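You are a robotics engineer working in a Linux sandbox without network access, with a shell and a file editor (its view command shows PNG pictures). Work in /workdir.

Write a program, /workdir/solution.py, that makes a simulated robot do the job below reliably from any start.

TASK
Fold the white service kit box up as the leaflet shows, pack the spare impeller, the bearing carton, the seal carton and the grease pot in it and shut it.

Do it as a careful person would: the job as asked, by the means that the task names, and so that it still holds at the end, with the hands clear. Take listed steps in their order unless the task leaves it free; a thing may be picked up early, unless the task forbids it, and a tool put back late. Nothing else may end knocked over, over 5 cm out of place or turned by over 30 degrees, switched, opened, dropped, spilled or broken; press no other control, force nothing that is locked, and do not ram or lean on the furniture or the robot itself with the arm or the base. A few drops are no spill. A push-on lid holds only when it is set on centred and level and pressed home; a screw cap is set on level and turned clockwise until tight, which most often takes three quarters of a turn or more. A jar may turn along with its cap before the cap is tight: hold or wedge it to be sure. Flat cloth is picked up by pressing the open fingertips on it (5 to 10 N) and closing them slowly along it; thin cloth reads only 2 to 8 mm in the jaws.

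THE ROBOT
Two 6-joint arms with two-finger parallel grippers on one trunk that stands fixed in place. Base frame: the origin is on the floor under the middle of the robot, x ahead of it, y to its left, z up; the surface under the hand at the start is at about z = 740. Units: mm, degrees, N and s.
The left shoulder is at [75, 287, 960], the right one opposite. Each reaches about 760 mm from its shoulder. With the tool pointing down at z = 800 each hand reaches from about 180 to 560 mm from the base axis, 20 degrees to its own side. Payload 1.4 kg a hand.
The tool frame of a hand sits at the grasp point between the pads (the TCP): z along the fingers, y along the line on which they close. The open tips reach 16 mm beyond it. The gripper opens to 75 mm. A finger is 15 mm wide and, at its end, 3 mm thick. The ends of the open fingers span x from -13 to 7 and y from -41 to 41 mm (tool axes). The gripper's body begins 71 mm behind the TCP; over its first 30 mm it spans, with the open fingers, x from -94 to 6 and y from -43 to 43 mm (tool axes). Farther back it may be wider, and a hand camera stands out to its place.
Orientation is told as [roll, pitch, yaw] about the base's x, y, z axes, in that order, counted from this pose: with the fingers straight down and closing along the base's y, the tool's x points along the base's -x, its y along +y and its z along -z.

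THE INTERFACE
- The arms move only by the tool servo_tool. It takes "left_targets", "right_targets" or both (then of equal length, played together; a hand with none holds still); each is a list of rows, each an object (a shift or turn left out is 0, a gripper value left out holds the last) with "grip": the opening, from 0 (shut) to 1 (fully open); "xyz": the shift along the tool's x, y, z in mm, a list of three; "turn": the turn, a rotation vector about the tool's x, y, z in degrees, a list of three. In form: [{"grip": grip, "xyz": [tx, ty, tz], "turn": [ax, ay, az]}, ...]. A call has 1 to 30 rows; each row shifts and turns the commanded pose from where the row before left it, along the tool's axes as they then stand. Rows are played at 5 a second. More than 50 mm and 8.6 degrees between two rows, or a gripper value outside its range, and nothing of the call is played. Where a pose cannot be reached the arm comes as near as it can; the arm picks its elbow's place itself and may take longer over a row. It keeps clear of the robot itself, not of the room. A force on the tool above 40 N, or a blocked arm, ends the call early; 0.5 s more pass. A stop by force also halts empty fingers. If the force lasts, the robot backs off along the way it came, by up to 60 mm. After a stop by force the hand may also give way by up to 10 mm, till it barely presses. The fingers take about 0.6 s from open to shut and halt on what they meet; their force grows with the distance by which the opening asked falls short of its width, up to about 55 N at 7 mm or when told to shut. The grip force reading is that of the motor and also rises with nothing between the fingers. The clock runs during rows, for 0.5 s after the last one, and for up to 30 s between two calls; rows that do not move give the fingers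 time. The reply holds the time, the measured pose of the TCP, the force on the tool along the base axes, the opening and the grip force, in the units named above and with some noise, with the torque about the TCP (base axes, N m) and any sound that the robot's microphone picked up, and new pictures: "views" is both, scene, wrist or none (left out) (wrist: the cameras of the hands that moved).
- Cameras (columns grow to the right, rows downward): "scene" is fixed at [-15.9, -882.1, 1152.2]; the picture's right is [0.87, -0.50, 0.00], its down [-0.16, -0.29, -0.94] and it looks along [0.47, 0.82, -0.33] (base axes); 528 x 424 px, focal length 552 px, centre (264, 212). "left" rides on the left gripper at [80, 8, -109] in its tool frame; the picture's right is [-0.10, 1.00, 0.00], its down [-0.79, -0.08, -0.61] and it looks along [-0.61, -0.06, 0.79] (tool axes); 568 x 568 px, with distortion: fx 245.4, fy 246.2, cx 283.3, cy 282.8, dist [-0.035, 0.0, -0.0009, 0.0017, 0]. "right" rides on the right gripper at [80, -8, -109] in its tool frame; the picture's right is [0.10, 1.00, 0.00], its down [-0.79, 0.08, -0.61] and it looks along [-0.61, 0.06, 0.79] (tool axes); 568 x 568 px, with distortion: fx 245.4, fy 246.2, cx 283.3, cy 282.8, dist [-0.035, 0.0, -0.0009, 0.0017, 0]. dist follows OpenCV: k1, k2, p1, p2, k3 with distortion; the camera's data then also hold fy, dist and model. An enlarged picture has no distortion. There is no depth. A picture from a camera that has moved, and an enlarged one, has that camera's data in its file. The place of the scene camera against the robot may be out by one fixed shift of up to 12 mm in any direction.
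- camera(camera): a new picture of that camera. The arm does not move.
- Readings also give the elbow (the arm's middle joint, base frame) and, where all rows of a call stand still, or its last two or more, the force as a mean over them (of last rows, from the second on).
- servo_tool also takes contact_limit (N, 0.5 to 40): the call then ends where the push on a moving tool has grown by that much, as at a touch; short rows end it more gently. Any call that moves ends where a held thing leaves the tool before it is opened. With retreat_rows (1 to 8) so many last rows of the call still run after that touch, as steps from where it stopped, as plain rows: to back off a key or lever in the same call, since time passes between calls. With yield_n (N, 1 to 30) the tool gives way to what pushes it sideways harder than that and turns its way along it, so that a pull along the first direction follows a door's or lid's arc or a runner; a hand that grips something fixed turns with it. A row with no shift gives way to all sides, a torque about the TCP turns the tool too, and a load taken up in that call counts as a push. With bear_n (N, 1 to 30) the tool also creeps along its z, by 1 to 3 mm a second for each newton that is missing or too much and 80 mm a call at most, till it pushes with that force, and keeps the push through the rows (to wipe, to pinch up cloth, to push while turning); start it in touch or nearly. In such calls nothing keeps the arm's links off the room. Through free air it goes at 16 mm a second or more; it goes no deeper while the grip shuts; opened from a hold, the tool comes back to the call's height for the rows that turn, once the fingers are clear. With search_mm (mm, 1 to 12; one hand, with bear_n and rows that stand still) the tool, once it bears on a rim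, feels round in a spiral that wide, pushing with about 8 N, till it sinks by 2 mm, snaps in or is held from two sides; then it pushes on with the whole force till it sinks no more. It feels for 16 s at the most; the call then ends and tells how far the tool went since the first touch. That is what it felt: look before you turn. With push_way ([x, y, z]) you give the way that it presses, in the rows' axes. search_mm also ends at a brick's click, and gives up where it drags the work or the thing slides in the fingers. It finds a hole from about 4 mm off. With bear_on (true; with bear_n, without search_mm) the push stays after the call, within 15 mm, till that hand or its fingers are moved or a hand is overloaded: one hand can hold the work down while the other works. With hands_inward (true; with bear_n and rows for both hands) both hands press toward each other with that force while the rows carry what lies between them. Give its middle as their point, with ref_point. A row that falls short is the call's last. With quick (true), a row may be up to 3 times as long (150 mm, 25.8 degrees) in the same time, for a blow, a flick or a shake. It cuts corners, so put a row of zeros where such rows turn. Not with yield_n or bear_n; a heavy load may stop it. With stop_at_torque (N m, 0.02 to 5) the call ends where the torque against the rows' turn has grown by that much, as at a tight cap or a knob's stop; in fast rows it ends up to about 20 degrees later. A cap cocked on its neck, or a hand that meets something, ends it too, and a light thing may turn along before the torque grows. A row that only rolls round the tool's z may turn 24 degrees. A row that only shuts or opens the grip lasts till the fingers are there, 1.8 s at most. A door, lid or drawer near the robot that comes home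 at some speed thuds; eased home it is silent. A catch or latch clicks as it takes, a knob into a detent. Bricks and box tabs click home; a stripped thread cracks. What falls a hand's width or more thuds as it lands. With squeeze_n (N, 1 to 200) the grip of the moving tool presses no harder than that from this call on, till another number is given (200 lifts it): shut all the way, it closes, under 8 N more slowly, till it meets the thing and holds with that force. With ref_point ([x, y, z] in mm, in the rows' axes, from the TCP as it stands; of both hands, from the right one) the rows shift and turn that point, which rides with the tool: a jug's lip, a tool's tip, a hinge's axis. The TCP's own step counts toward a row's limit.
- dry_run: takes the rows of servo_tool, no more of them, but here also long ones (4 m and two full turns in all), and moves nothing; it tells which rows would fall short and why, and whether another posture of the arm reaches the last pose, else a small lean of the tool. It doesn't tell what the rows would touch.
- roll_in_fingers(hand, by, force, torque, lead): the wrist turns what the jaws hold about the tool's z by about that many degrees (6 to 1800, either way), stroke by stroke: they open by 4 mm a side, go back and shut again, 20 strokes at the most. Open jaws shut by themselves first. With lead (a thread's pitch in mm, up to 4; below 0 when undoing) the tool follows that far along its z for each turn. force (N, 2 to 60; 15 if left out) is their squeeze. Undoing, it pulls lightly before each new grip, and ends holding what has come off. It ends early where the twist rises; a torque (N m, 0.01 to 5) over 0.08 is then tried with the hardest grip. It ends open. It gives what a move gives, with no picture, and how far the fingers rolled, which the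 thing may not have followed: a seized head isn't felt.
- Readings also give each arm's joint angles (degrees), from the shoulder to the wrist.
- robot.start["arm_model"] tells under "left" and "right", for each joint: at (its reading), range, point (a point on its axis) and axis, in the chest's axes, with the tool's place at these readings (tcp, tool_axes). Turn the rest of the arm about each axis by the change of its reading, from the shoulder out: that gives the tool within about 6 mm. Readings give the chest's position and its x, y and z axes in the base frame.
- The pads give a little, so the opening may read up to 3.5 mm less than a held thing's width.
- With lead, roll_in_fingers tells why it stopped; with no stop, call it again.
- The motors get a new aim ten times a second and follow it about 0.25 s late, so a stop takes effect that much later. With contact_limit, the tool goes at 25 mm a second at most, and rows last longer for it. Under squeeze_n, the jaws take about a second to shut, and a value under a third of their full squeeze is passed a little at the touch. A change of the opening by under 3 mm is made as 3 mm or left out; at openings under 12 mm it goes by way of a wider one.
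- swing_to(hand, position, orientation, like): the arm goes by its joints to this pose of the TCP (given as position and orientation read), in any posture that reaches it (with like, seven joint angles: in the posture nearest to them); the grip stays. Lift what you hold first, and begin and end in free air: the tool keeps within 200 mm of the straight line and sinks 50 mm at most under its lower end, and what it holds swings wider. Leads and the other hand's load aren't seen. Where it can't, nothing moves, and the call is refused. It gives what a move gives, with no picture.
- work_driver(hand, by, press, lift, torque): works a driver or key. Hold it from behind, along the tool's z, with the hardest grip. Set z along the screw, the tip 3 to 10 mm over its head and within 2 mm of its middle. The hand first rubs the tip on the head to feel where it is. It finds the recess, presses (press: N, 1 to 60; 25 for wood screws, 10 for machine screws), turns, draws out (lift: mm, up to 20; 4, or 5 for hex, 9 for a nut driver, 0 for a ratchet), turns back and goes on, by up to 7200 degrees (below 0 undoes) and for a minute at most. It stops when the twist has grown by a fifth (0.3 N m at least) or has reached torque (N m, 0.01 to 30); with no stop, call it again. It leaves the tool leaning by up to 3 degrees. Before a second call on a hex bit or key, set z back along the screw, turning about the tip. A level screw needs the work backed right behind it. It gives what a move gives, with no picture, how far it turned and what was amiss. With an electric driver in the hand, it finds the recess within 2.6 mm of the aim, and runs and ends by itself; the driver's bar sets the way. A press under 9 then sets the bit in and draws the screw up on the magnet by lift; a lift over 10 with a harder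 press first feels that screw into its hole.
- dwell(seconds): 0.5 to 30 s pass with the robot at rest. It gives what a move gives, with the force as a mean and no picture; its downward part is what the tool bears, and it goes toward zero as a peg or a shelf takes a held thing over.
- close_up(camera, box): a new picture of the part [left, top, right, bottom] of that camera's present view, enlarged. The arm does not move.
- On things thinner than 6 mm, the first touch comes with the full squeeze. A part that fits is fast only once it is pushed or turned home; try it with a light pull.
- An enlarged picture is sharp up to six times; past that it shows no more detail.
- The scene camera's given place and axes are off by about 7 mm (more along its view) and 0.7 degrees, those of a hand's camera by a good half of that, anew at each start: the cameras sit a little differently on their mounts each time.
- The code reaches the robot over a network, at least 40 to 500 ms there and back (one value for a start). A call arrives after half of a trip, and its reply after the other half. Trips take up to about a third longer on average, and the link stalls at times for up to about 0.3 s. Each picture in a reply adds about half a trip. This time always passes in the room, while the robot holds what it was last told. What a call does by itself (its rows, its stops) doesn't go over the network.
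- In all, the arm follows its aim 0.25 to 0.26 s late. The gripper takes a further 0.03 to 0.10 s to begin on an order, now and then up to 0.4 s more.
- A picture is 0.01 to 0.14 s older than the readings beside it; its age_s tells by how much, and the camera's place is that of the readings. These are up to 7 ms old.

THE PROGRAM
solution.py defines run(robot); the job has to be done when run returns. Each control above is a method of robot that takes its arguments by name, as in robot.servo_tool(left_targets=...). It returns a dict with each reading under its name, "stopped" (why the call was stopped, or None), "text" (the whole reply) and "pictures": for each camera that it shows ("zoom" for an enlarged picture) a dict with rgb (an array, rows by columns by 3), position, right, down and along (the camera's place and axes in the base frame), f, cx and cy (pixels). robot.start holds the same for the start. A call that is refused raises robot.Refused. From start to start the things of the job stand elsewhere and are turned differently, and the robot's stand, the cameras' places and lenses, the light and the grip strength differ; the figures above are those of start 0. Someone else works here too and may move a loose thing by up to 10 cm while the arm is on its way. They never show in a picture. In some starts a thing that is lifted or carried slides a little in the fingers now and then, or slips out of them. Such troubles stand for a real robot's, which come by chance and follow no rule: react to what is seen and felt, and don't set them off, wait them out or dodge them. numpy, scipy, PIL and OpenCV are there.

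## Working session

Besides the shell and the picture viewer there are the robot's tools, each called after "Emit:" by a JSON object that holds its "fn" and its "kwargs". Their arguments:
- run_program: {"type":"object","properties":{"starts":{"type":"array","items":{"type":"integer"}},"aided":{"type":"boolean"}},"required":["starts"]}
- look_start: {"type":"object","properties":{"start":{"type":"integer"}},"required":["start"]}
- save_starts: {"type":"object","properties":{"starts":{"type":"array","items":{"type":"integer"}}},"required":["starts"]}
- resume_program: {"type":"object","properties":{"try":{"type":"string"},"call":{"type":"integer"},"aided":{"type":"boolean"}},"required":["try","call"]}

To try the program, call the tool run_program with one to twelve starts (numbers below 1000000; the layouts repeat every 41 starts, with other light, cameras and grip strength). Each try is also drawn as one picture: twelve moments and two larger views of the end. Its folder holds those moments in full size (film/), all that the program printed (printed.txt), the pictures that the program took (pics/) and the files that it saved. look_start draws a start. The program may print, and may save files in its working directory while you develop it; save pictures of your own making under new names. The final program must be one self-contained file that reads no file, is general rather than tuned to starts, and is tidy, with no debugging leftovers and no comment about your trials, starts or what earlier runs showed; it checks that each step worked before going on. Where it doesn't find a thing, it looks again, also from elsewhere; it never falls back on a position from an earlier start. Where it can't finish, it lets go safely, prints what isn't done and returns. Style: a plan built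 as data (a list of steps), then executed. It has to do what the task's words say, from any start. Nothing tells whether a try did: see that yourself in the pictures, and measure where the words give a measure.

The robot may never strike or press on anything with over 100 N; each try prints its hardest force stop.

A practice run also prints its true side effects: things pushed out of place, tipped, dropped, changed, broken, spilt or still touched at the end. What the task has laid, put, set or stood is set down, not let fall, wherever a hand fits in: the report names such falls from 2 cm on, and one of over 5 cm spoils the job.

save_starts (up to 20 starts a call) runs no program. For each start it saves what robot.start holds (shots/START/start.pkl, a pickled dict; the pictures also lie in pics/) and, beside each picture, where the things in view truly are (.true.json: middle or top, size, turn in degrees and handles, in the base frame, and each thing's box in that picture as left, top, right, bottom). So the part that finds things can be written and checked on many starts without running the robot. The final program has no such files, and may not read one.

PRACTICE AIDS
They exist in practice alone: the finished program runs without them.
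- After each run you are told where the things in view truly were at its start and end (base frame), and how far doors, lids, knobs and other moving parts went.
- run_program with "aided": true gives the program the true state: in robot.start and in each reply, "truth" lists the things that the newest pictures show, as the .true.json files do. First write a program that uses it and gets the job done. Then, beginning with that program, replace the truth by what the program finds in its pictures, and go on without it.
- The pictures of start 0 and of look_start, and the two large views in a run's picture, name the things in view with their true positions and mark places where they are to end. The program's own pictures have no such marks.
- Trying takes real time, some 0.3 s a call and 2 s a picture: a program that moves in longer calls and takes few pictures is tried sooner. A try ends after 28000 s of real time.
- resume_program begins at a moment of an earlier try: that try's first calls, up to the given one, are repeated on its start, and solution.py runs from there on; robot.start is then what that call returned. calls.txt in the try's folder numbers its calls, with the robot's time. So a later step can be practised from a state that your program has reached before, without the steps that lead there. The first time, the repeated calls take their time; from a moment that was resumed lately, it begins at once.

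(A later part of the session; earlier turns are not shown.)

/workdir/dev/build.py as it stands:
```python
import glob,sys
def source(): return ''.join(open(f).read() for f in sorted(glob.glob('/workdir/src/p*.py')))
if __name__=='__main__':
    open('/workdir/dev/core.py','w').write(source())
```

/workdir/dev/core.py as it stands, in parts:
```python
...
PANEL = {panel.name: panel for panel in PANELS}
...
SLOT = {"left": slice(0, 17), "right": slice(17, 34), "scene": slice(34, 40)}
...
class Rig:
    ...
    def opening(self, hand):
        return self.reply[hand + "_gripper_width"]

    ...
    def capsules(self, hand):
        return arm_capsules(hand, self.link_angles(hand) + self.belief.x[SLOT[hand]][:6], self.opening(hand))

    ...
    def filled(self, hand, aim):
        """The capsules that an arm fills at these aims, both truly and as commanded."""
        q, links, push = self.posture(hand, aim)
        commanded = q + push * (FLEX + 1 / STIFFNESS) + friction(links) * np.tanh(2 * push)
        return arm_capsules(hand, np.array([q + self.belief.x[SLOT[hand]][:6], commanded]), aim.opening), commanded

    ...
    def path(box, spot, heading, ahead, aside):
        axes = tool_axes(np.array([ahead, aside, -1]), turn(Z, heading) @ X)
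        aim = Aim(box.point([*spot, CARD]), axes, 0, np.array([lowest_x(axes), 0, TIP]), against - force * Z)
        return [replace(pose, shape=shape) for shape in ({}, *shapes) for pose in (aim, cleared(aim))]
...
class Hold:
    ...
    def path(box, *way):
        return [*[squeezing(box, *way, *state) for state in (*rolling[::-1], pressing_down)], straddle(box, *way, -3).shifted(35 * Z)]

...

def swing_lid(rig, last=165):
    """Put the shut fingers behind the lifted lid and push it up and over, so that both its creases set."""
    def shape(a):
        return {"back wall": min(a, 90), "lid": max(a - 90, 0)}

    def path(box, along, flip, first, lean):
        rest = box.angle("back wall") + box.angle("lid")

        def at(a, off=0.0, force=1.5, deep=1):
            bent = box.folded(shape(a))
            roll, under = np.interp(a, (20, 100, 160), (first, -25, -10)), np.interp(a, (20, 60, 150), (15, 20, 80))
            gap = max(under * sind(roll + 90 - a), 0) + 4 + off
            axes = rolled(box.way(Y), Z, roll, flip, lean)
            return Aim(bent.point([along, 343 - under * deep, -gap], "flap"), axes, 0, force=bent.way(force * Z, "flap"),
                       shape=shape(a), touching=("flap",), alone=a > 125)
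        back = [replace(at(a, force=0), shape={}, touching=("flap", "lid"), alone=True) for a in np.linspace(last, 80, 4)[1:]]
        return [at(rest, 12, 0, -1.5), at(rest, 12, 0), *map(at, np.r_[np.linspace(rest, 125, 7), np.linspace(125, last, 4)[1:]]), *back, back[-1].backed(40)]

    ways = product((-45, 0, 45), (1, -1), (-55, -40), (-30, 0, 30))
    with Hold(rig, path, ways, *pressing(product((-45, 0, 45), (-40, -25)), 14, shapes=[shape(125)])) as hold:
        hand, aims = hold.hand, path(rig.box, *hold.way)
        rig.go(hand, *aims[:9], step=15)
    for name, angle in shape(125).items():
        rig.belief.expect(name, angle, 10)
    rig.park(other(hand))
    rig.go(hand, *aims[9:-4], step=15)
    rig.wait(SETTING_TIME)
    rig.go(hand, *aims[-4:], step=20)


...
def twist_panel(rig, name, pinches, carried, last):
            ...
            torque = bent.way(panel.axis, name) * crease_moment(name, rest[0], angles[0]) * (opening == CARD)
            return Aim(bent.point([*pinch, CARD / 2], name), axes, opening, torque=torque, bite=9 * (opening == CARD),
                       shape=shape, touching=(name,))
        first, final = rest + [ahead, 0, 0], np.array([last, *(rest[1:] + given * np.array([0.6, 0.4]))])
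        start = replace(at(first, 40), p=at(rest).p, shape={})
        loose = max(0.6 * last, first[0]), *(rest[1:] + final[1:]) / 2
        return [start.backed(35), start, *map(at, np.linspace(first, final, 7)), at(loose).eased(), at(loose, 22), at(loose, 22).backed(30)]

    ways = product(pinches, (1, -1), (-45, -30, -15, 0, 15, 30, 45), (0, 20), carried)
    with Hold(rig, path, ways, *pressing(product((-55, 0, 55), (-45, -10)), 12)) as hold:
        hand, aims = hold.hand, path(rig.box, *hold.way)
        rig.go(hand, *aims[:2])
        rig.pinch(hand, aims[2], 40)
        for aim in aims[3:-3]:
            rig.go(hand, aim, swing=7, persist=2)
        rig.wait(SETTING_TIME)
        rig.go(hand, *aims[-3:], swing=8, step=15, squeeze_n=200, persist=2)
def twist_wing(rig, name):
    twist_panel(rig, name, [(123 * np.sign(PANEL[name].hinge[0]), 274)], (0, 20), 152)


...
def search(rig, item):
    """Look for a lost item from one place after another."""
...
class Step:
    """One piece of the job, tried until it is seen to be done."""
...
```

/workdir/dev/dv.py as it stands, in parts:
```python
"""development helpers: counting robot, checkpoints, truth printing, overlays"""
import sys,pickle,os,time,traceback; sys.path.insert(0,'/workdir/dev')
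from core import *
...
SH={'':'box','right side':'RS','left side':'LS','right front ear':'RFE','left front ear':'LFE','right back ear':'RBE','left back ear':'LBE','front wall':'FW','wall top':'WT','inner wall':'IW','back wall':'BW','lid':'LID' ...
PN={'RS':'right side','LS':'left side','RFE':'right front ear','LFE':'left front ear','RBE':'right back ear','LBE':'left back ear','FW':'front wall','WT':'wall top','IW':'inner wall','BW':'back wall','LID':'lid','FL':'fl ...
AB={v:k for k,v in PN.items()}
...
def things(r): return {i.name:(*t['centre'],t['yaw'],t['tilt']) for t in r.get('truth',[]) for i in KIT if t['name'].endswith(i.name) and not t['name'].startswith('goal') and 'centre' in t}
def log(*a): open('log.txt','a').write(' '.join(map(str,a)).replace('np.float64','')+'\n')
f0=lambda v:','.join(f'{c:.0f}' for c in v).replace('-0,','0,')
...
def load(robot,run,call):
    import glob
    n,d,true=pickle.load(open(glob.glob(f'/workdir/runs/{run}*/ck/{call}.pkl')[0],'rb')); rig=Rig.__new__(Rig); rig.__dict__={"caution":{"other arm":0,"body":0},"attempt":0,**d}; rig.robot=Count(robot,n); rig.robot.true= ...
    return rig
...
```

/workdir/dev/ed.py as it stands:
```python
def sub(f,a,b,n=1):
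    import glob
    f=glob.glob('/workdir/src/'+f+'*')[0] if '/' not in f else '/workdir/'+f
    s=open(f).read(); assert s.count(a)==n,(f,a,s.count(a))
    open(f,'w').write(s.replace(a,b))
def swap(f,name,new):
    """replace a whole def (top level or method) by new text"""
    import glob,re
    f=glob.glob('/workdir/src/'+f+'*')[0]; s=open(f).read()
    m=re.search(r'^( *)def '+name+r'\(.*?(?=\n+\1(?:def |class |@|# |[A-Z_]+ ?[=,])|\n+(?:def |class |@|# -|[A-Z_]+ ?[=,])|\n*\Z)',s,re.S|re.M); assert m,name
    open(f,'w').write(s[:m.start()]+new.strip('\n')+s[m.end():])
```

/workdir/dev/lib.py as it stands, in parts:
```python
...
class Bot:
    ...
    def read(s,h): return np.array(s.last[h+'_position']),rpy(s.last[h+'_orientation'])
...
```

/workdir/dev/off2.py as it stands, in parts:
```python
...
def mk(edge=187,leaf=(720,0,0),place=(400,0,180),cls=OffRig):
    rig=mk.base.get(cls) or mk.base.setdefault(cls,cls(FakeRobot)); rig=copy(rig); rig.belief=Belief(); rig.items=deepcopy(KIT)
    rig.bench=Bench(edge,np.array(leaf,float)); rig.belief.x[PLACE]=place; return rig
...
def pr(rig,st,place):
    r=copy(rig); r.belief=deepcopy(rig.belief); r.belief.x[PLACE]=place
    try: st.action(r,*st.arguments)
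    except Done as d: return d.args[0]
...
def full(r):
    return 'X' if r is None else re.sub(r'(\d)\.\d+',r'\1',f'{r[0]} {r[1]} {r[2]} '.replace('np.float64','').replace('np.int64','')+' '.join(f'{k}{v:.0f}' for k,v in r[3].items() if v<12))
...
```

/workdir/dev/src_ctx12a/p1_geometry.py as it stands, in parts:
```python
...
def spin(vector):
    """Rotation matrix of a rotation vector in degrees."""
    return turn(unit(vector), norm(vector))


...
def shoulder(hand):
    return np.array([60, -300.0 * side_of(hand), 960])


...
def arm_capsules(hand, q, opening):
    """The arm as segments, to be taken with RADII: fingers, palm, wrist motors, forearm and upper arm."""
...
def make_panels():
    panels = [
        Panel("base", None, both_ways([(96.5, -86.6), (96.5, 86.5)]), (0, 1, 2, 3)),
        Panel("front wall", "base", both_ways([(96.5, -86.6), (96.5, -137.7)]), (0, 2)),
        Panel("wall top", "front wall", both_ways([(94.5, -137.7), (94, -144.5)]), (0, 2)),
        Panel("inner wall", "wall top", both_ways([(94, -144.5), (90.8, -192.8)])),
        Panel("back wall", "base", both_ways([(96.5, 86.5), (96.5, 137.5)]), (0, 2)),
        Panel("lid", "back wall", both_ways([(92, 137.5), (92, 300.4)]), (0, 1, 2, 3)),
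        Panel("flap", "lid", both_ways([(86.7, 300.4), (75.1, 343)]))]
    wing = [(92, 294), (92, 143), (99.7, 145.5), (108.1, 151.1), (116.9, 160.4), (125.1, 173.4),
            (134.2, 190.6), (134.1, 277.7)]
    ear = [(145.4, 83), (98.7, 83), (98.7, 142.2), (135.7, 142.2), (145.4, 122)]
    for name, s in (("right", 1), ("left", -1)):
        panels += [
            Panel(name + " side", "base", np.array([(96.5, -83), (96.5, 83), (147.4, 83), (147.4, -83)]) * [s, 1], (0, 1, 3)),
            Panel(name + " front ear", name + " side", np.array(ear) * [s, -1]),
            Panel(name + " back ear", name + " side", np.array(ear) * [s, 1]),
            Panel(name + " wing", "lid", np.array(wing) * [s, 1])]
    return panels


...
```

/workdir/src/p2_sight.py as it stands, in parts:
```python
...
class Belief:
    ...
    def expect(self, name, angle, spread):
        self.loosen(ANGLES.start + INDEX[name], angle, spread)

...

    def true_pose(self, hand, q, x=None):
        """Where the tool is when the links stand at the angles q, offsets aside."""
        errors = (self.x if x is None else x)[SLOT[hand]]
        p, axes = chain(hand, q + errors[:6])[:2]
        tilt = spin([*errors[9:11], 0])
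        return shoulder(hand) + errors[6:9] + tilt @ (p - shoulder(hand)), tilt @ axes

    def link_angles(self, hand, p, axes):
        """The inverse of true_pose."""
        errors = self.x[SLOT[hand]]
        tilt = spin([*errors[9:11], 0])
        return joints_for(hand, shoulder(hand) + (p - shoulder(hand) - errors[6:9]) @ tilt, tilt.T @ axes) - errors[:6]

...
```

```bash
cd /workdir; cat > /tmp/e.py <<'E'
import sys; sys.path.insert(0,'/workdir/dev')
from ed import *
sub('p2','''    def true_pose(self, hand, q, x=None):
''','''    def true_capsules(self, hand, q, opening):
        """The room that an arm fills when its links stand at the angles q, offsets aside."""
        errors = self.x[SLOT[hand]]
        segments = arm_capsules(hand, q + errors[:6], opening) - shoulder(hand)
        return shoulder(hand) + errors[6:9] + segments @ spin([*errors[9:11], 0]).T

    def true_pose(self, hand, q, x=None):
''')
sub('p3','''        return arm_capsules(hand, self.link_angles(hand) + self.belief.x[SLOT[hand]][:6], self.opening(hand))''','''        return self.belief.true_capsules(hand, self.link_angles(hand), self.opening(hand))''')
sub('p3','''        return arm_capsules(hand, np.array([q + self.belief.x[SLOT[hand]][:6], commanded]), aim.opening), commanded''','''        return np.array([self.belief.true_capsules(hand, q, aim.opening), arm_capsules(hand, commanded, aim.opening)]), commanded''')
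E
python3 /tmp/e.py; python3 dev/build.py;  cat > /tmp/a.py <<'E'
import sys; sys.path.insert(0,'/workdir/dev')
from off2 import *
import dv
n,d,t=pickle.load(open('/workdir/runs/085_start10/ck/556.pkl','rb'))
st=Step('w',twist_wing,('left wing',),None,{},None)
o=mk(); o.belief=deepcopy(d['belief']); o.bench=d['bench']
for bw,lid in ((49,41),(47,41),(45,42),(42,42),(40,42),(45,38),(50,44),(52,44),(52,40),(55,46)):
  o.belief.expect('back wall',bw,1); o.belief.expect('lid',lid,1); print(bw,lid,full(pr(o,st,(400,-12,134))))
o=mk(cls=Dg); o.belief=d['belief']; o.bench=d['bench']
for bw,lid in ((50,44),(52,44),(55,46)):
  o.belief.expect('back wall',bw,1); o.belief.expect('lid',lid,1); print(bw,lid,str(pr(o,st,(400,-12,134))[1]).replace('np.float64',''))
E
python3 /tmp/a.py; sed -n 235,417p src/p1_geometry.py
```

```text
49 41 0 right ((((-123), 274), -1, 0, 0, 0), ((55, -45), 90, 0, -0)) joints4 card9
47 41 2 right ((((-123), 274), -1, 0, 0, 0), ((55, -10), 135, 0, -0)) joints8 card9
45 42 3 right ((((-123), 274), -1, 0, 0, 0), ((55, -10), 90, -0, -0)) joints10 card9
42 42 5 right ((((-123), 274), -1, 0, 0, 0), ((55, -10), 90, -0, -0)) card9
40 42 6 right ((((-123), 274), -1, 0, 0, 0), ((55, -10), 90, -0, -0)) card9
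45 38 6 right ((((-123), 274), -1, 0, 0, 0), ((55, -10), 90, -0, -0)) card9
50 44 X
52 44 X
52 40 -2 right ((((-123), 274), -1, 0, 0, 0), ((55, -45), 135, 0, -0)) joints-0 card9
55 46 X
50 44 (-5, 'r', (((-123.0), 274), -1, 0, 20, 0), {'joints': (-4, 11), 'card': (9, 7)})
52 44 (-5, 'r', (((-123.0), 274), -1, -15, 20, 0), {'card': (-4, 8)})
55 46 (-6, 'r', (((-123.0), 274), -1, -15, 20, 0), {'joints': (2, 0), 'card': (-4, 8)})


# --------------------------------------------------------------------------- the bench and the kit

LEAFLET_WIDTH, LEAFLET_HEIGHT, LEAFLET_DEPTH, LEAFLET_LEAN = 430.0, 290.0, 170.0, 24.0


@dataclass
class Bench:
    """The x of the table's near edge, the place (x, y, yaw) of the leaflet's foot and bare spots aside."""
    edge: float
    leaflet: np.ndarray
    spots: np.ndarray = None

    def leaflet_room(self, points):
        """Distance from the leaflet, which leans back on its stand."""
        x, y, z = parts((points - [*self.leaflet[:2], TABLE]) @ turn(Z, self.leaflet[2]))
        return np.max([z * sind(LEAFLET_LEAN) - x * cosd(LEAFLET_LEAN), x - LEAFLET_DEPTH,
                       abs(y) - LEAFLET_WIDTH / 2, z - LEAFLET_HEIGHT], 0)


@dataclass(eq=False)
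class Item:
    """A thing to pack. Its coloured part reaches from `foot` up to its top."""
    name: str
    colour: str
    width: float
    height: float
    square: bool
    foot: float = 0.0
    place: np.ndarray = None    # the middle of its underside
    yaw: float = 0.0
    inside: np.ndarray = None   # its place in the box's frame, while it lies in the tray
    missed: tuple = ()          # places at which it was sought in vain

    def settle(self, place, box):
        in_tray = box.angle("front wall") > 80 and (abs(box.local(place)[:2]) < PANEL["base"].outline.max(0)).all()
        self.place, self.inside = place, box.local(place) if in_tray else None

    def lose(self):
        self.missed += () if self.place is None else (self.place,)
        self.place = self.inside = None

    def top(self, share):
        """Points on its top, at this share of the way from the middle to the rim."""
        return self.place + (self.corners()[1::2] - self.place) * [share, share, 1]

    def corners(self):
        """Points that span its coloured part."""
        count, radius = (4, self.width / 2 ** 0.5) if self.square else (24, self.width / 2)
        angles = self.yaw + 45 + np.arange(count) * 360 / count
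        return self.place + np.array([(radius * cosd(a), radius * sind(a), z) for a in angles for z in (self.foot, self.height)])

    def distances(self, points):
        x, y, z = parts((points - self.place) @ turn(Z, self.yaw))
        aside = np.maximum(abs(x), abs(y)) if self.square else np.hypot(x, y)
        return np.maximum(aside - self.width / 2, z - self.height)


KIT = [Item("impeller", "black", 54, 18, False), Item("bearing carton", "green", 50, 17, True),
       Item("seal carton", "orange", 42, 19, True), Item("grease pot", "red", 45, 18, False, foot=13)]


# --------------------------------------------------------------------------- the box

CARD = 3.0


@dataclass
class Panel:
    """A panel of the flat blank: u to the box's right, v toward the lid, from the base's middle."""
    name: str
    parent: str
    outline: list           # the first two points lie on the crease
    creases: tuple = (0,)   # the outline's sides that are creases; the others are cut

    def __post_init__(self):
        self.outline = np.array(self.outline, float)
        flat = np.c_[self.outline, np.full(len(self.outline), CARD / 2)]
        self.hinge = (flat[0] + flat[1]) / 2
        along, inward = unit(flat[1] - flat[0]), flat.mean(0) - self.hinge
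        self.out = unit(inward - along * (inward @ along))
        self.axis = cross(self.out, Z)
        sides = np.roll(flat, -1, 0) - flat
        self.normals = unit(cross(sides, Z)) * np.sign(cross(sides[0], inward)[2])
        self.corners = flat
        self.width = ((flat - self.hinge) @ self.out).max()


def both_ways(half):
    """A whole outline from its right half, which begins on the crease."""
    return [(-half[0][0], half[0][1])] + half + [(-u, v) for u, v in half[:0:-1]]


def make_panels():
    panels = [
        Panel("base", None, both_ways([(96.5, -86.6), (96.5, 86.5)]), (0, 1, 2, 3)),
        Panel("front wall", "base", both_ways([(96.5, -86.6), (96.5, -137.7)]), (0, 2)),
        Panel("wall top", "front wall", both_ways([(94.5, -137.7), (94, -144.5)]), (0, 2)),
        Panel("inner wall", "wall top", both_ways([(94, -144.5), (90.8, -192.8)])),
        Panel("back wall", "base", both_ways([(96.5, 86.5), (96.5, 137.5)]), (0, 2)),
        Panel("lid", "back wall", both_ways([(92, 137.5), (92, 300.4)]), (0, 1, 2, 3)),
        Panel("flap", "lid", both_ways([(86.7, 300.4), (75.1, 343)]))]
    wing = [(92, 294), (92, 143), (99.7, 145.5), (108.1, 151.1), (116.9, 160.4), (125.1, 173.4),
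            (134.2, 190.6), (134.1, 277.7)]
    ear = [(145.4, 83), (98.7, 83), (98.7, 142.2), (135.7, 142.2), (145.4, 122)]
    for name, s in (("right", 1), ("left", -1)):
        panels += [
            Panel(name + " side", "base", np.array([(96.5, -83), (96.5, 83), (147.4, 83), (147.4, -83)]) * [s, 1], (0, 1, 3)),
            Panel(name + " front ear", name + " side", np.array(ear) * [s, -1]),
            Panel(name + " back ear", name + " side", np.array(ear) * [s, 1]),
            Panel(name + " wing", "lid", np.array(wing) * [s, 1])]
    return panels


PANELS = make_panels()
INDEX = {panel.name: i for i, panel in enumerate(PANELS)}
PANEL = {panel.name: panel for panel in PANELS}
RIM_NORMALS = np.array([np.resize(panel.normals, (8, 3)).T for panel in PANELS])
RIM_LEVELS = np.array([np.resize((panel.corners * panel.normals).sum(1), 8) for panel in PANELS])


class Box:
    """The box with its place on the table (x, y, yaw), its creases' angles and the panel on which it lies."""

    def __init__(self, place, angles, lying="base"):
        self.place, self.angles = np.array(place, float), np.array(angles, float)
        self.axes, self.variants = turn(Z, place[2]), {}
        self.origin = np.array([place[0], place[1], TABLE])
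        turns, shifts = [self.axes], [self.origin]
        for panel, angle in zip(PANELS[1:], self.angles[1:]):
            i, fold = INDEX[panel.parent], turn(panel.axis, angle)
            turns.append(turns[i] @ fold)
            shifts.append(shifts[i] + turns[i] @ (panel.hinge - fold @ panel.hinge))
        level = self.axes @ turns[INDEX[lying]].T
        self.turns, self.shifts = level @ turns, self.origin + (shifts - shifts[INDEX[lying]]) @ level.T

    def angle(self, name):
        return self.angles[INDEX[name]]

    def folded(self, angles):
        """The box with other angles at these creases; "place" and "lying" may be given too."""
        key = tuple(angles.items())
        if key not in self.variants:
            changed = [angles.get(panel.name, angle) for panel, angle in zip(PANELS, self.angles)]
            self.variants[key] = Box(angles.get("place", self.place), changed, angles.get("lying", "base"))
        return self.variants[key]

    def point(self, uvz, panel="base"):
        i = INDEX[panel]
        return np.asarray(uvz, float) @ self.turns[i].T + self.shifts[i]

    def way(self, uvz, panel="base"):
        return self.turns[INDEX[panel]] @ np.asarray(uvz, float)

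    def corners(self, names=INDEX):
        return np.concatenate([self.point(PANEL[name].corners, name) for name in names])

    def local(self, point):
        return (point - self.origin) @ self.axes

    def beyond_rims(self, local):
        """How far points given in each panel's own frame lie outside its outline."""
        return (local @ RIM_NORMALS - RIM_LEVELS[:, None]).max(2)

    def hits(self, eye, points):
        """For each panel and each ray from the eye, where they meet: 1 is at the point, inf is never."""
        start, ray = (eye - self.shifts)[:, None] @ self.turns, (points - eye) @ self.turns
        t = (CARD / 2 - start[..., 2]) / np.where(abs(ray[..., 2]) < 1e-6, 1e-6, ray[..., 2])
        return np.where((self.beyond_rims(start + ray * t[..., None]) <= 0) & (t > 0), t, np.inf)

    def distances(self, points):
        """Distance of each point from each panel."""
        local = (points - self.shifts[:, None]) @ self.turns
        return np.hypot(np.maximum(self.beyond_rims(local), 0), local[..., 2] - CARD / 2) - CARD / 2

    def clearances(self, points, radii, ignored):
        """How far balls keep from the panels, but for those that each one may ignore; far ones count as 25 mm off."""
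        corners, radii = self.corners(), np.broadcast_to(radii, points.shape[:-1])
        near = np.maximum(corners.min(0) - points, points - corners.max(0)).max(-1) < radii + 25
        gaps = np.full(near.shape, 25.0)
        gaps[near] = np.where(np.broadcast_to(ignored, (*near.shape, len(PANELS)))[near].T, 25, self.distances(points[near]) - radii[near]).min(0)
        return np.minimum(gaps, 25)
```

```bash
cd /workdir; cat > /tmp/a.py <<'E'
import sys; sys.path.insert(0,'/workdir/dev')
from off2 import *
import dv
n,d,t=pickle.load(open('/workdir/runs/085_start10/ck/556.pkl','rb'))
o=mk(); o.belief=deepcopy(d['belief']); o.bench=d['bench']
for name,pl in (('left wing',(400,-12,134)),('right wing',(408,-5,150))):
 for carried in ((0,20),(-12,0,20),(-20,-10,0,20)):
  st=Step('w',twist_panel,(name, [(123 * np.sign(PANEL[name].hinge[0]), 274)], carried, 152),None,{},None)
  for bw,lid in ((45,38),(49,41),(52,44),(55,46),(60,50)):
    o.belief.expect('back wall',bw,1); o.belief.expect('lid',lid,1); print(name,carried,bw,lid,full(pr(o,st,pl)))
E
python3 /tmp/a.py
```

```text
left wing (0, 20) 45 38 6 right ((((-123), 274), -1, 0, 0, 0), ((55, -10), 90, -0, -0)) card9
left wing (0, 20) 49 41 0 right ((((-123), 274), -1, 0, 0, 0), ((55, -45), 90, 0, -0)) joints4 card9
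left wing (0, 20) 52 44 X
left wing (0, 20) 55 46 X
left wing (0, 20) 60 50 X
left wing (-12, 0, 20) 45 38 6 right ((((-123), 274), -1, 0, 0, -12), ((55, -45), 135, 0, 0)) card9
left wing (-12, 0, 20) 49 41 3 right ((((-123), 274), -1, 0, 0, -12), ((55, -10), 90, -0, -0)) joints8 card9
left wing (-12, 0, 20) 52 44 X
left wing (-12, 0, 20) 55 46 X
left wing (-12, 0, 20) 60 50 X
left wing (-20, -10, 0, 20) 45 38 6 right ((((-123), 274), -1, 0, 0, -10), ((55, -10), 90, -0, -0)) card9
left wing (-20, -10, 0, 20) 49 41 3 right ((((-123), 274), -1, 0, 0, -10), ((55, -10), 90, -0, -0)) joints8 card9
left wing (-20, -10, 0, 20) 52 44 X
left wing (-20, -10, 0, 20) 55 46 X
left wing (-20, -10, 0, 20) 60 50 X
right wing (0, 20) 45 38 2 right ((((123), 274), 1, 0, 20, 0), ((55, -45), 135, 0, -0)) body11 card9 gap11
right wing (0, 20) 49 41 -2 right ((((123), 274), 1, 0, 20, 0), ((55, -45), 135, 0, -0)) joints8 card9 Hlag8 Hcard5 gap11
right wing (0, 20) 52 44 X
right wing (0, 20) 55 46 X
right wing (0, 20) 60 50 X
right wing (-12, 0, 20) 45 38 3 right ((((123), 274), 1, 0, 20, -12), ((55, -45), 135, 0, -0)) body11 card9
right wing (-12, 0, 20) 49 41 0 right ((((123), 274), 1, 0, 0, -12), ((55, -45), 135, 0, -0)) card9 gap6
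right wing (-12, 0, 20) 52 44 -3 right ((((123), 274), 1, 0, 0, -12), ((55, -45), 135, 0, -0)) joints4 card9 Hlag8 Hcard5 gap6
right wing (-12, 0, 20) 55 46 X
right wing (-12, 0, 20) 60 50 X
right wing (-20, -10, 0, 20) 45 38 3 right ((((123), 274), 1, 0, 20, -20), ((55, -45), 135, 0, -0)) body11 card9
right wing (-20, -10, 0, 20) 49 41 3 right ((((123), 274), 1, 0, 0, -20), ((55, -45), 135, 0, -0)) card9
right wing (-20, -10, 0, 20) 52 44 -2 right ((((123), 274), 1, 0, 0, -20), ((55, -45), 135, -0, -0)) joints4 card9 Hcard7 gap5
right wing (-20, -10, 0, 20) 55 46 X
right wing (-20, -10, 0, 20) 60 50 X
```

```bash
cd /workdir; cat > /tmp/e.py <<'E'
import sys; sys.path.insert(0,'/workdir/dev')
from ed import *
sub('p4','(-45, -30, -15, 0, 15, 30, 45), (0, 20), carried)','(-45, -30, -15, -7, 0, 7, 15, 30, 45), (0, 20), carried)')
sub('p4','274)], (0, 20), 152)','274)], (0, -15), 152)')
sub('p4','def swing_lid(rig, last=165)','def swing_lid(rig, last=161)')
E
python3 /tmp/e.py; python3 dev/build.py; cat > /tmp/a.py <<'E'
import sys; sys.path.insert(0,'/workdir/dev')
from off2 import *
import dv
n,d,t=pickle.load(open('/workdir/runs/085_start10/ck/556.pkl','rb'))
o=mk(); o.belief=deepcopy(d['belief']); o.bench=d['bench']
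for name,pl in (('left wing',(400,-12,134)),('right wing',(408,-5,150))):
 for carried in ((0,-15),(0,20)):
  st=Step('w',twist_panel,(name, [(123 * np.sign(PANEL[name].hinge[0]), 274)], carried, 152),None,{},None)
  for bw,lid in ((36,25),(40,32),(45,38),(49,41),(52,44),(55,46),(60,50)):
    o.belief.expect('back wall',bw,1); o.belief.expect('lid',lid,1); print(name,carried,bw,lid,full(pr(o,st,pl)))
E
python3 /tmp/a.py;  bash dev/seg 085_start14 655 680 170
```

```text
left wing (0, -15) 36 25 7 right ((((-123), 274), -1, 0, 0, 0), ((55, -10), 135, 0, 0)) card9
left wing (0, -15) 40 32 7 right ((((-123), 274), -1, 0, 0, 0), ((55, -45), 135, 0, 0)) card9
left wing (0, -15) 45 38 6 right ((((-123), 274), -1, 0, 0, -15), ((55, -45), 135, 0, 0)) card9
left wing (0, -15) 49 41 3 right ((((-123), 274), -1, 0, 0, -15), ((55, -10), 90, -0, -0)) joints8 card9
left wing (0, -15) 52 44 -1 right ((((-123), 274), -1, -7, 20, -15), ((55, -10), 90, -0, -0)) joints3 card2
left wing (0, -15) 55 46 X
left wing (0, -15) 60 50 X
left wing (0, 20) 36 25 7 right ((((-123), 274), -1, 0, 0, 20), ((55, -10), 90, -0, -0)) card9
left wing (0, 20) 40 32 7 right ((((-123), 274), -1, 0, 0, 0), ((55, -45), 135, 0, 0)) card9
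left wing (0, 20) 45 38 6 right ((((-123), 274), -1, 0, 0, 0), ((55, -10), 90, -0, -0)) card9
left wing (0, 20) 49 41 0 right ((((-123), 274), -1, 0, 0, 0), ((55, -45), 90, 0, -0)) joints4 card9
left wing (0, 20) 52 44 -2 right ((((-123), 274), -1, -7, 20, 0), ((55, -45), 90, 0, -0)) joints3 card2
left wing (0, 20) 55 46 X
left wing (0, 20) 60 50 X
right wing (0, -15) 36 25 X
right wing (0, -15) 40 32 -4 right ((((123), 274), 1, 7, 20, 0), ((55, -45), 135, 0, 0)) body-1 card2
right wing (0, -15) 45 38 3 right ((((123), 274), 1, 0, 20, -15), ((55, -45), 135, 0, -0)) body11 card9
right wing (0, -15) 49 41 1 right ((((123), 274), 1, 0, 0, -15), ((55, -45), 135, 0, -0)) card9 gap9
right wing (0, -15) 52 44 -3 right ((((123), 274), 1, 0, 0, -15), ((55, -45), 135, 0, -0)) joints4 card9 Hlag8 Hcard5 gap8
right wing (0, -15) 55 46 X
right wing (0, -15) 60 50 X
right wing (0, 20) 36 25 X
right wing (0, 20) 40 32 -4 right ((((123), 274), 1, 7, 20, 0), ((55, -45), 135, 0, 0)) body-1 card2
right wing (0, 20) 45 38 2 right ((((123), 274), 1, 0, 20, 0), ((55, -45), 135, 0, -0)) body11 card9 gap11
right wing (0, 20) 49 41 -2 right ((((123), 274), 1, 0, 20, 0), ((55, -45), 135, 0, -0)) joints8 card9 Hlag8 Hcard5 gap11
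right wing (0, 20) 52 44 -4 right ((((123), 274), 1, 7, 20, 0), ((55, -45), 135, 0, -0)) joints5 card2 Hlag8 Hcard5 gap8
right wing (0, 20) 55 46 X
right wing (0, 20) 60 50 X
655sh r@2,178,83 e2,-2,-4 F2,0,1 w0/43
656sh r@4,152,63 e4,-1,-2 F0,0,-0 w0/43
657sh r@3,135,67 e3,-3,-1 F2,-1,0 w0/42
658sh r@1,132,64 e1,-2,2 F0,-1,-1 w0/43 LID=37 BW=44
659sh r@2,129,57 e2,-3,1 F-1,-1,-1 w0/42 LID=39
660sh r@2,127,51 e2,-4,0 F0,0,-1 w0/42 BW=48
661sh r@3,108,63 e3,-4,-1 F0,-2,1 w0/42 BW=65 LID=41
662sh r@2,90,64 e2,-3,-3 F1,-1,1 w0/42 BW=80 LID=45
663sh r@1,79,65 e1,5,-1 F-1,-5,-5 w0/43 BW=90 LID=40 RW=83
664sh r@2,65,74 e2,7,0 r2,0,-1 F-1,-6,-2 w0/43 box399,24,742,-176,0 WT=88 IW=91 RW=82 imp432,52,752,-71,0 bea351,50,752,-176,0 sea357,-10,753,95,0
665sh r@1,63,78 e1,32,-8 r5,-1,-2 F-1,-12,-3 w0/43 box400,25,744,-175,2 RBE=93 LBE=93
666sh r@0,54,85 e0,52,-12 r8,-1,-3 F-2,-15,-7 w0/43 box401,30,748,-176,5 RBE=101 LBE=101 imp434,58,757,-72,5 bea353,56,756,-176,5 sea359,-4,762,95,5
667sh r@0,51,88 e0,67,-17 r11,-2,-4 F-3,-18,-7 w0/42 box401,31,750,-176,6 RBE=111 LBE=111
668sh r@0,51,88 e0,61,-17 r12,-2,-4 F3,-14,-7 w0/42
669sh l@-13,-103,43 e-13,-25,-11 r-5,1,4 F1,6,1 w31/2 box402,53,751,-177,7 imp436,81,759,-73,7 bea355,81,758,-178,7 sea359,22,766,93,7
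670sh l@-6,-105,40 e-6,-27,-14 r-5,0,3 F1,5,3 w34/2 box398,62,753,-176,8 RBE=109 LBE=109 imp431,91,760,-71,8 bea349,88,759,-176,8 sea356,30,768,95,8
671sh l@1,-96,46 e1,-18,-8 r-3,-1,1 F-2,3,1 w41/2 box395,63,742,-174,0 LBE=91 RBE=92 imp428,96,752,-70,0 bea346,89,751,-175,0 sea355,30,752,97,0
672sh r@-1,2,98 e-1,15,-1 r2,0,-1 F-3,-12,-10 w0/43 box396,66,741,-174,0
673sh r@-1,1,98 e-1,19,10 r1,-1,-2 F-2,-14,-17 w0/42
674sh r@-1,1,97 e-1,22,21 r1,-2,-2 F-4,-15,-19 w0/42
675sh r@-1,0,97 e-1,22,28 r0,-2,-2 F-4,-17,-23 w0/42 box396,68,741,-174,0
676sh l@18,-112,86 e1,-23,-14 r-5,-2,2 F3,2,4 w40/0 box390,90,741,-169,0 WT=87 IW=92 RW=80 RBE=93 LBE=92 FL=-16 imp420,126,752,-65,0 bea339,111,751,-170,0 sea353,53,752,1
677__ l@24,-107,178 e-9,-8,2 F1,1,1 w40/0 box391,92,741,-169,0 FL=-32
678sh r@-1,-25,96 e-1,-1,42 r-4,-2,-1 F-6,-9,-16 w0/43 RW=77
679sh r@-1,-25,96 e-1,-2,42 r-4,-2,-1 F-3,-9,-20 w0/42
680sh r@-1,-26,96 e-1,-3,42 r-4,-2,-1 F-5,-12,-24 w0/42 FL=-34
```

```bash
cd /workdir; python3 - <<'E'
import glob,re
for d in sorted(glob.glob('runs/08[15]*/log.txt')):
    L=open(d).read().split('STEP')
    o=[]
    for s in L:
        if 'wing in' in s.split('\n')[0]:
            k='LW' if 'left' in s.split('\n')[0] else 'RW'
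            seq=[]
            for l in s.split('\n'):
                m=re.search(k+r'=(-?\d+)(/-?\d+)?',l)
                if m: seq.append(('S'+m.group(0)[3:]) if l.startswith('SEEN') else int(m.group(1)))
            mx=max([x for x in seq if isinstance(x,int)],default=0)
            o.append(f"{k} max{mx} "+' '.join(x for x in seq if isinstance(x,str)))
    sh=[s for s in L if 'shut the lid' in s.split('\n')[0]]
    w=re.findall(r'[RL]W=\d+',sh[0])[:6] if sh else ''
    print(d.split('/')[1],o,*w)
E
grep -n "wing in" runs/085_start14/log.txt
```

```text
081_start1 ['LW max150 S1 S89', 'RW max149 S88']
081_start12 ['LW max150 S88/84', 'RW max149 S88']
081_start13 ['LW max149 S88', 'RW max148 S87']
081_start17 ['LW max149 S88', 'RW max149 S88']
081_start19 ['LW max148 S87', 'RW max149 S88']
081_start20 ['LW max150 S1 S89', 'RW max149 S88']
081_start27 ['LW max150 S1 S88/85', 'RW max144 S84'] RW=86 RW=87
081_start30 ['RW max150 S88/78 S90/85', 'LW max151 S89/92']
081_start32 ['RW max150 S89', 'LW max149 S88']
081_start35 ['LW max150 S89/85', 'RW max149 S88/90']
081_start4 ['RW max149 S88', 'LW max149 S88']
081_start9 ['LW max0 S1 S1 S1 S1 S1 S1']
085_start0 ['LW max150 S88/86', 'RW max148 S87']
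085_start10 ['LW max0 S1 S1 S1 S1 S1 S1']
085_start11 ['LW max149 S88', 'RW max149 S88'] RW=89
085_start14 ['LW max150 S89', 'RW max147 S86'] RW=83 RW=82 RW=80 RW=77 RW=77 RW=77
085_start2 ['RW max150 S88', 'LW max149 S88']
085_start3 ['LW max151 S89/86', 'RW max149 S88']
085_start30 ['RW max150 S89/86', 'LW max150 S88']
085_start5 ['LW max150 S88/74 S90/73 S90/86', 'RW max150 S89/92']
085_start6 []
085_start7 ['LW max150 S89/84', 'RW max150 S88']
085_start8 ['LW max149 S88', 'RW max149 S88']
085_start9 ['LW max150 S88/77 S90/78 S90/78 S90/87', 'RW max150 S88']
386:STEP 452 fold the left wing in
414:STEP 486 fold the right wing in
```

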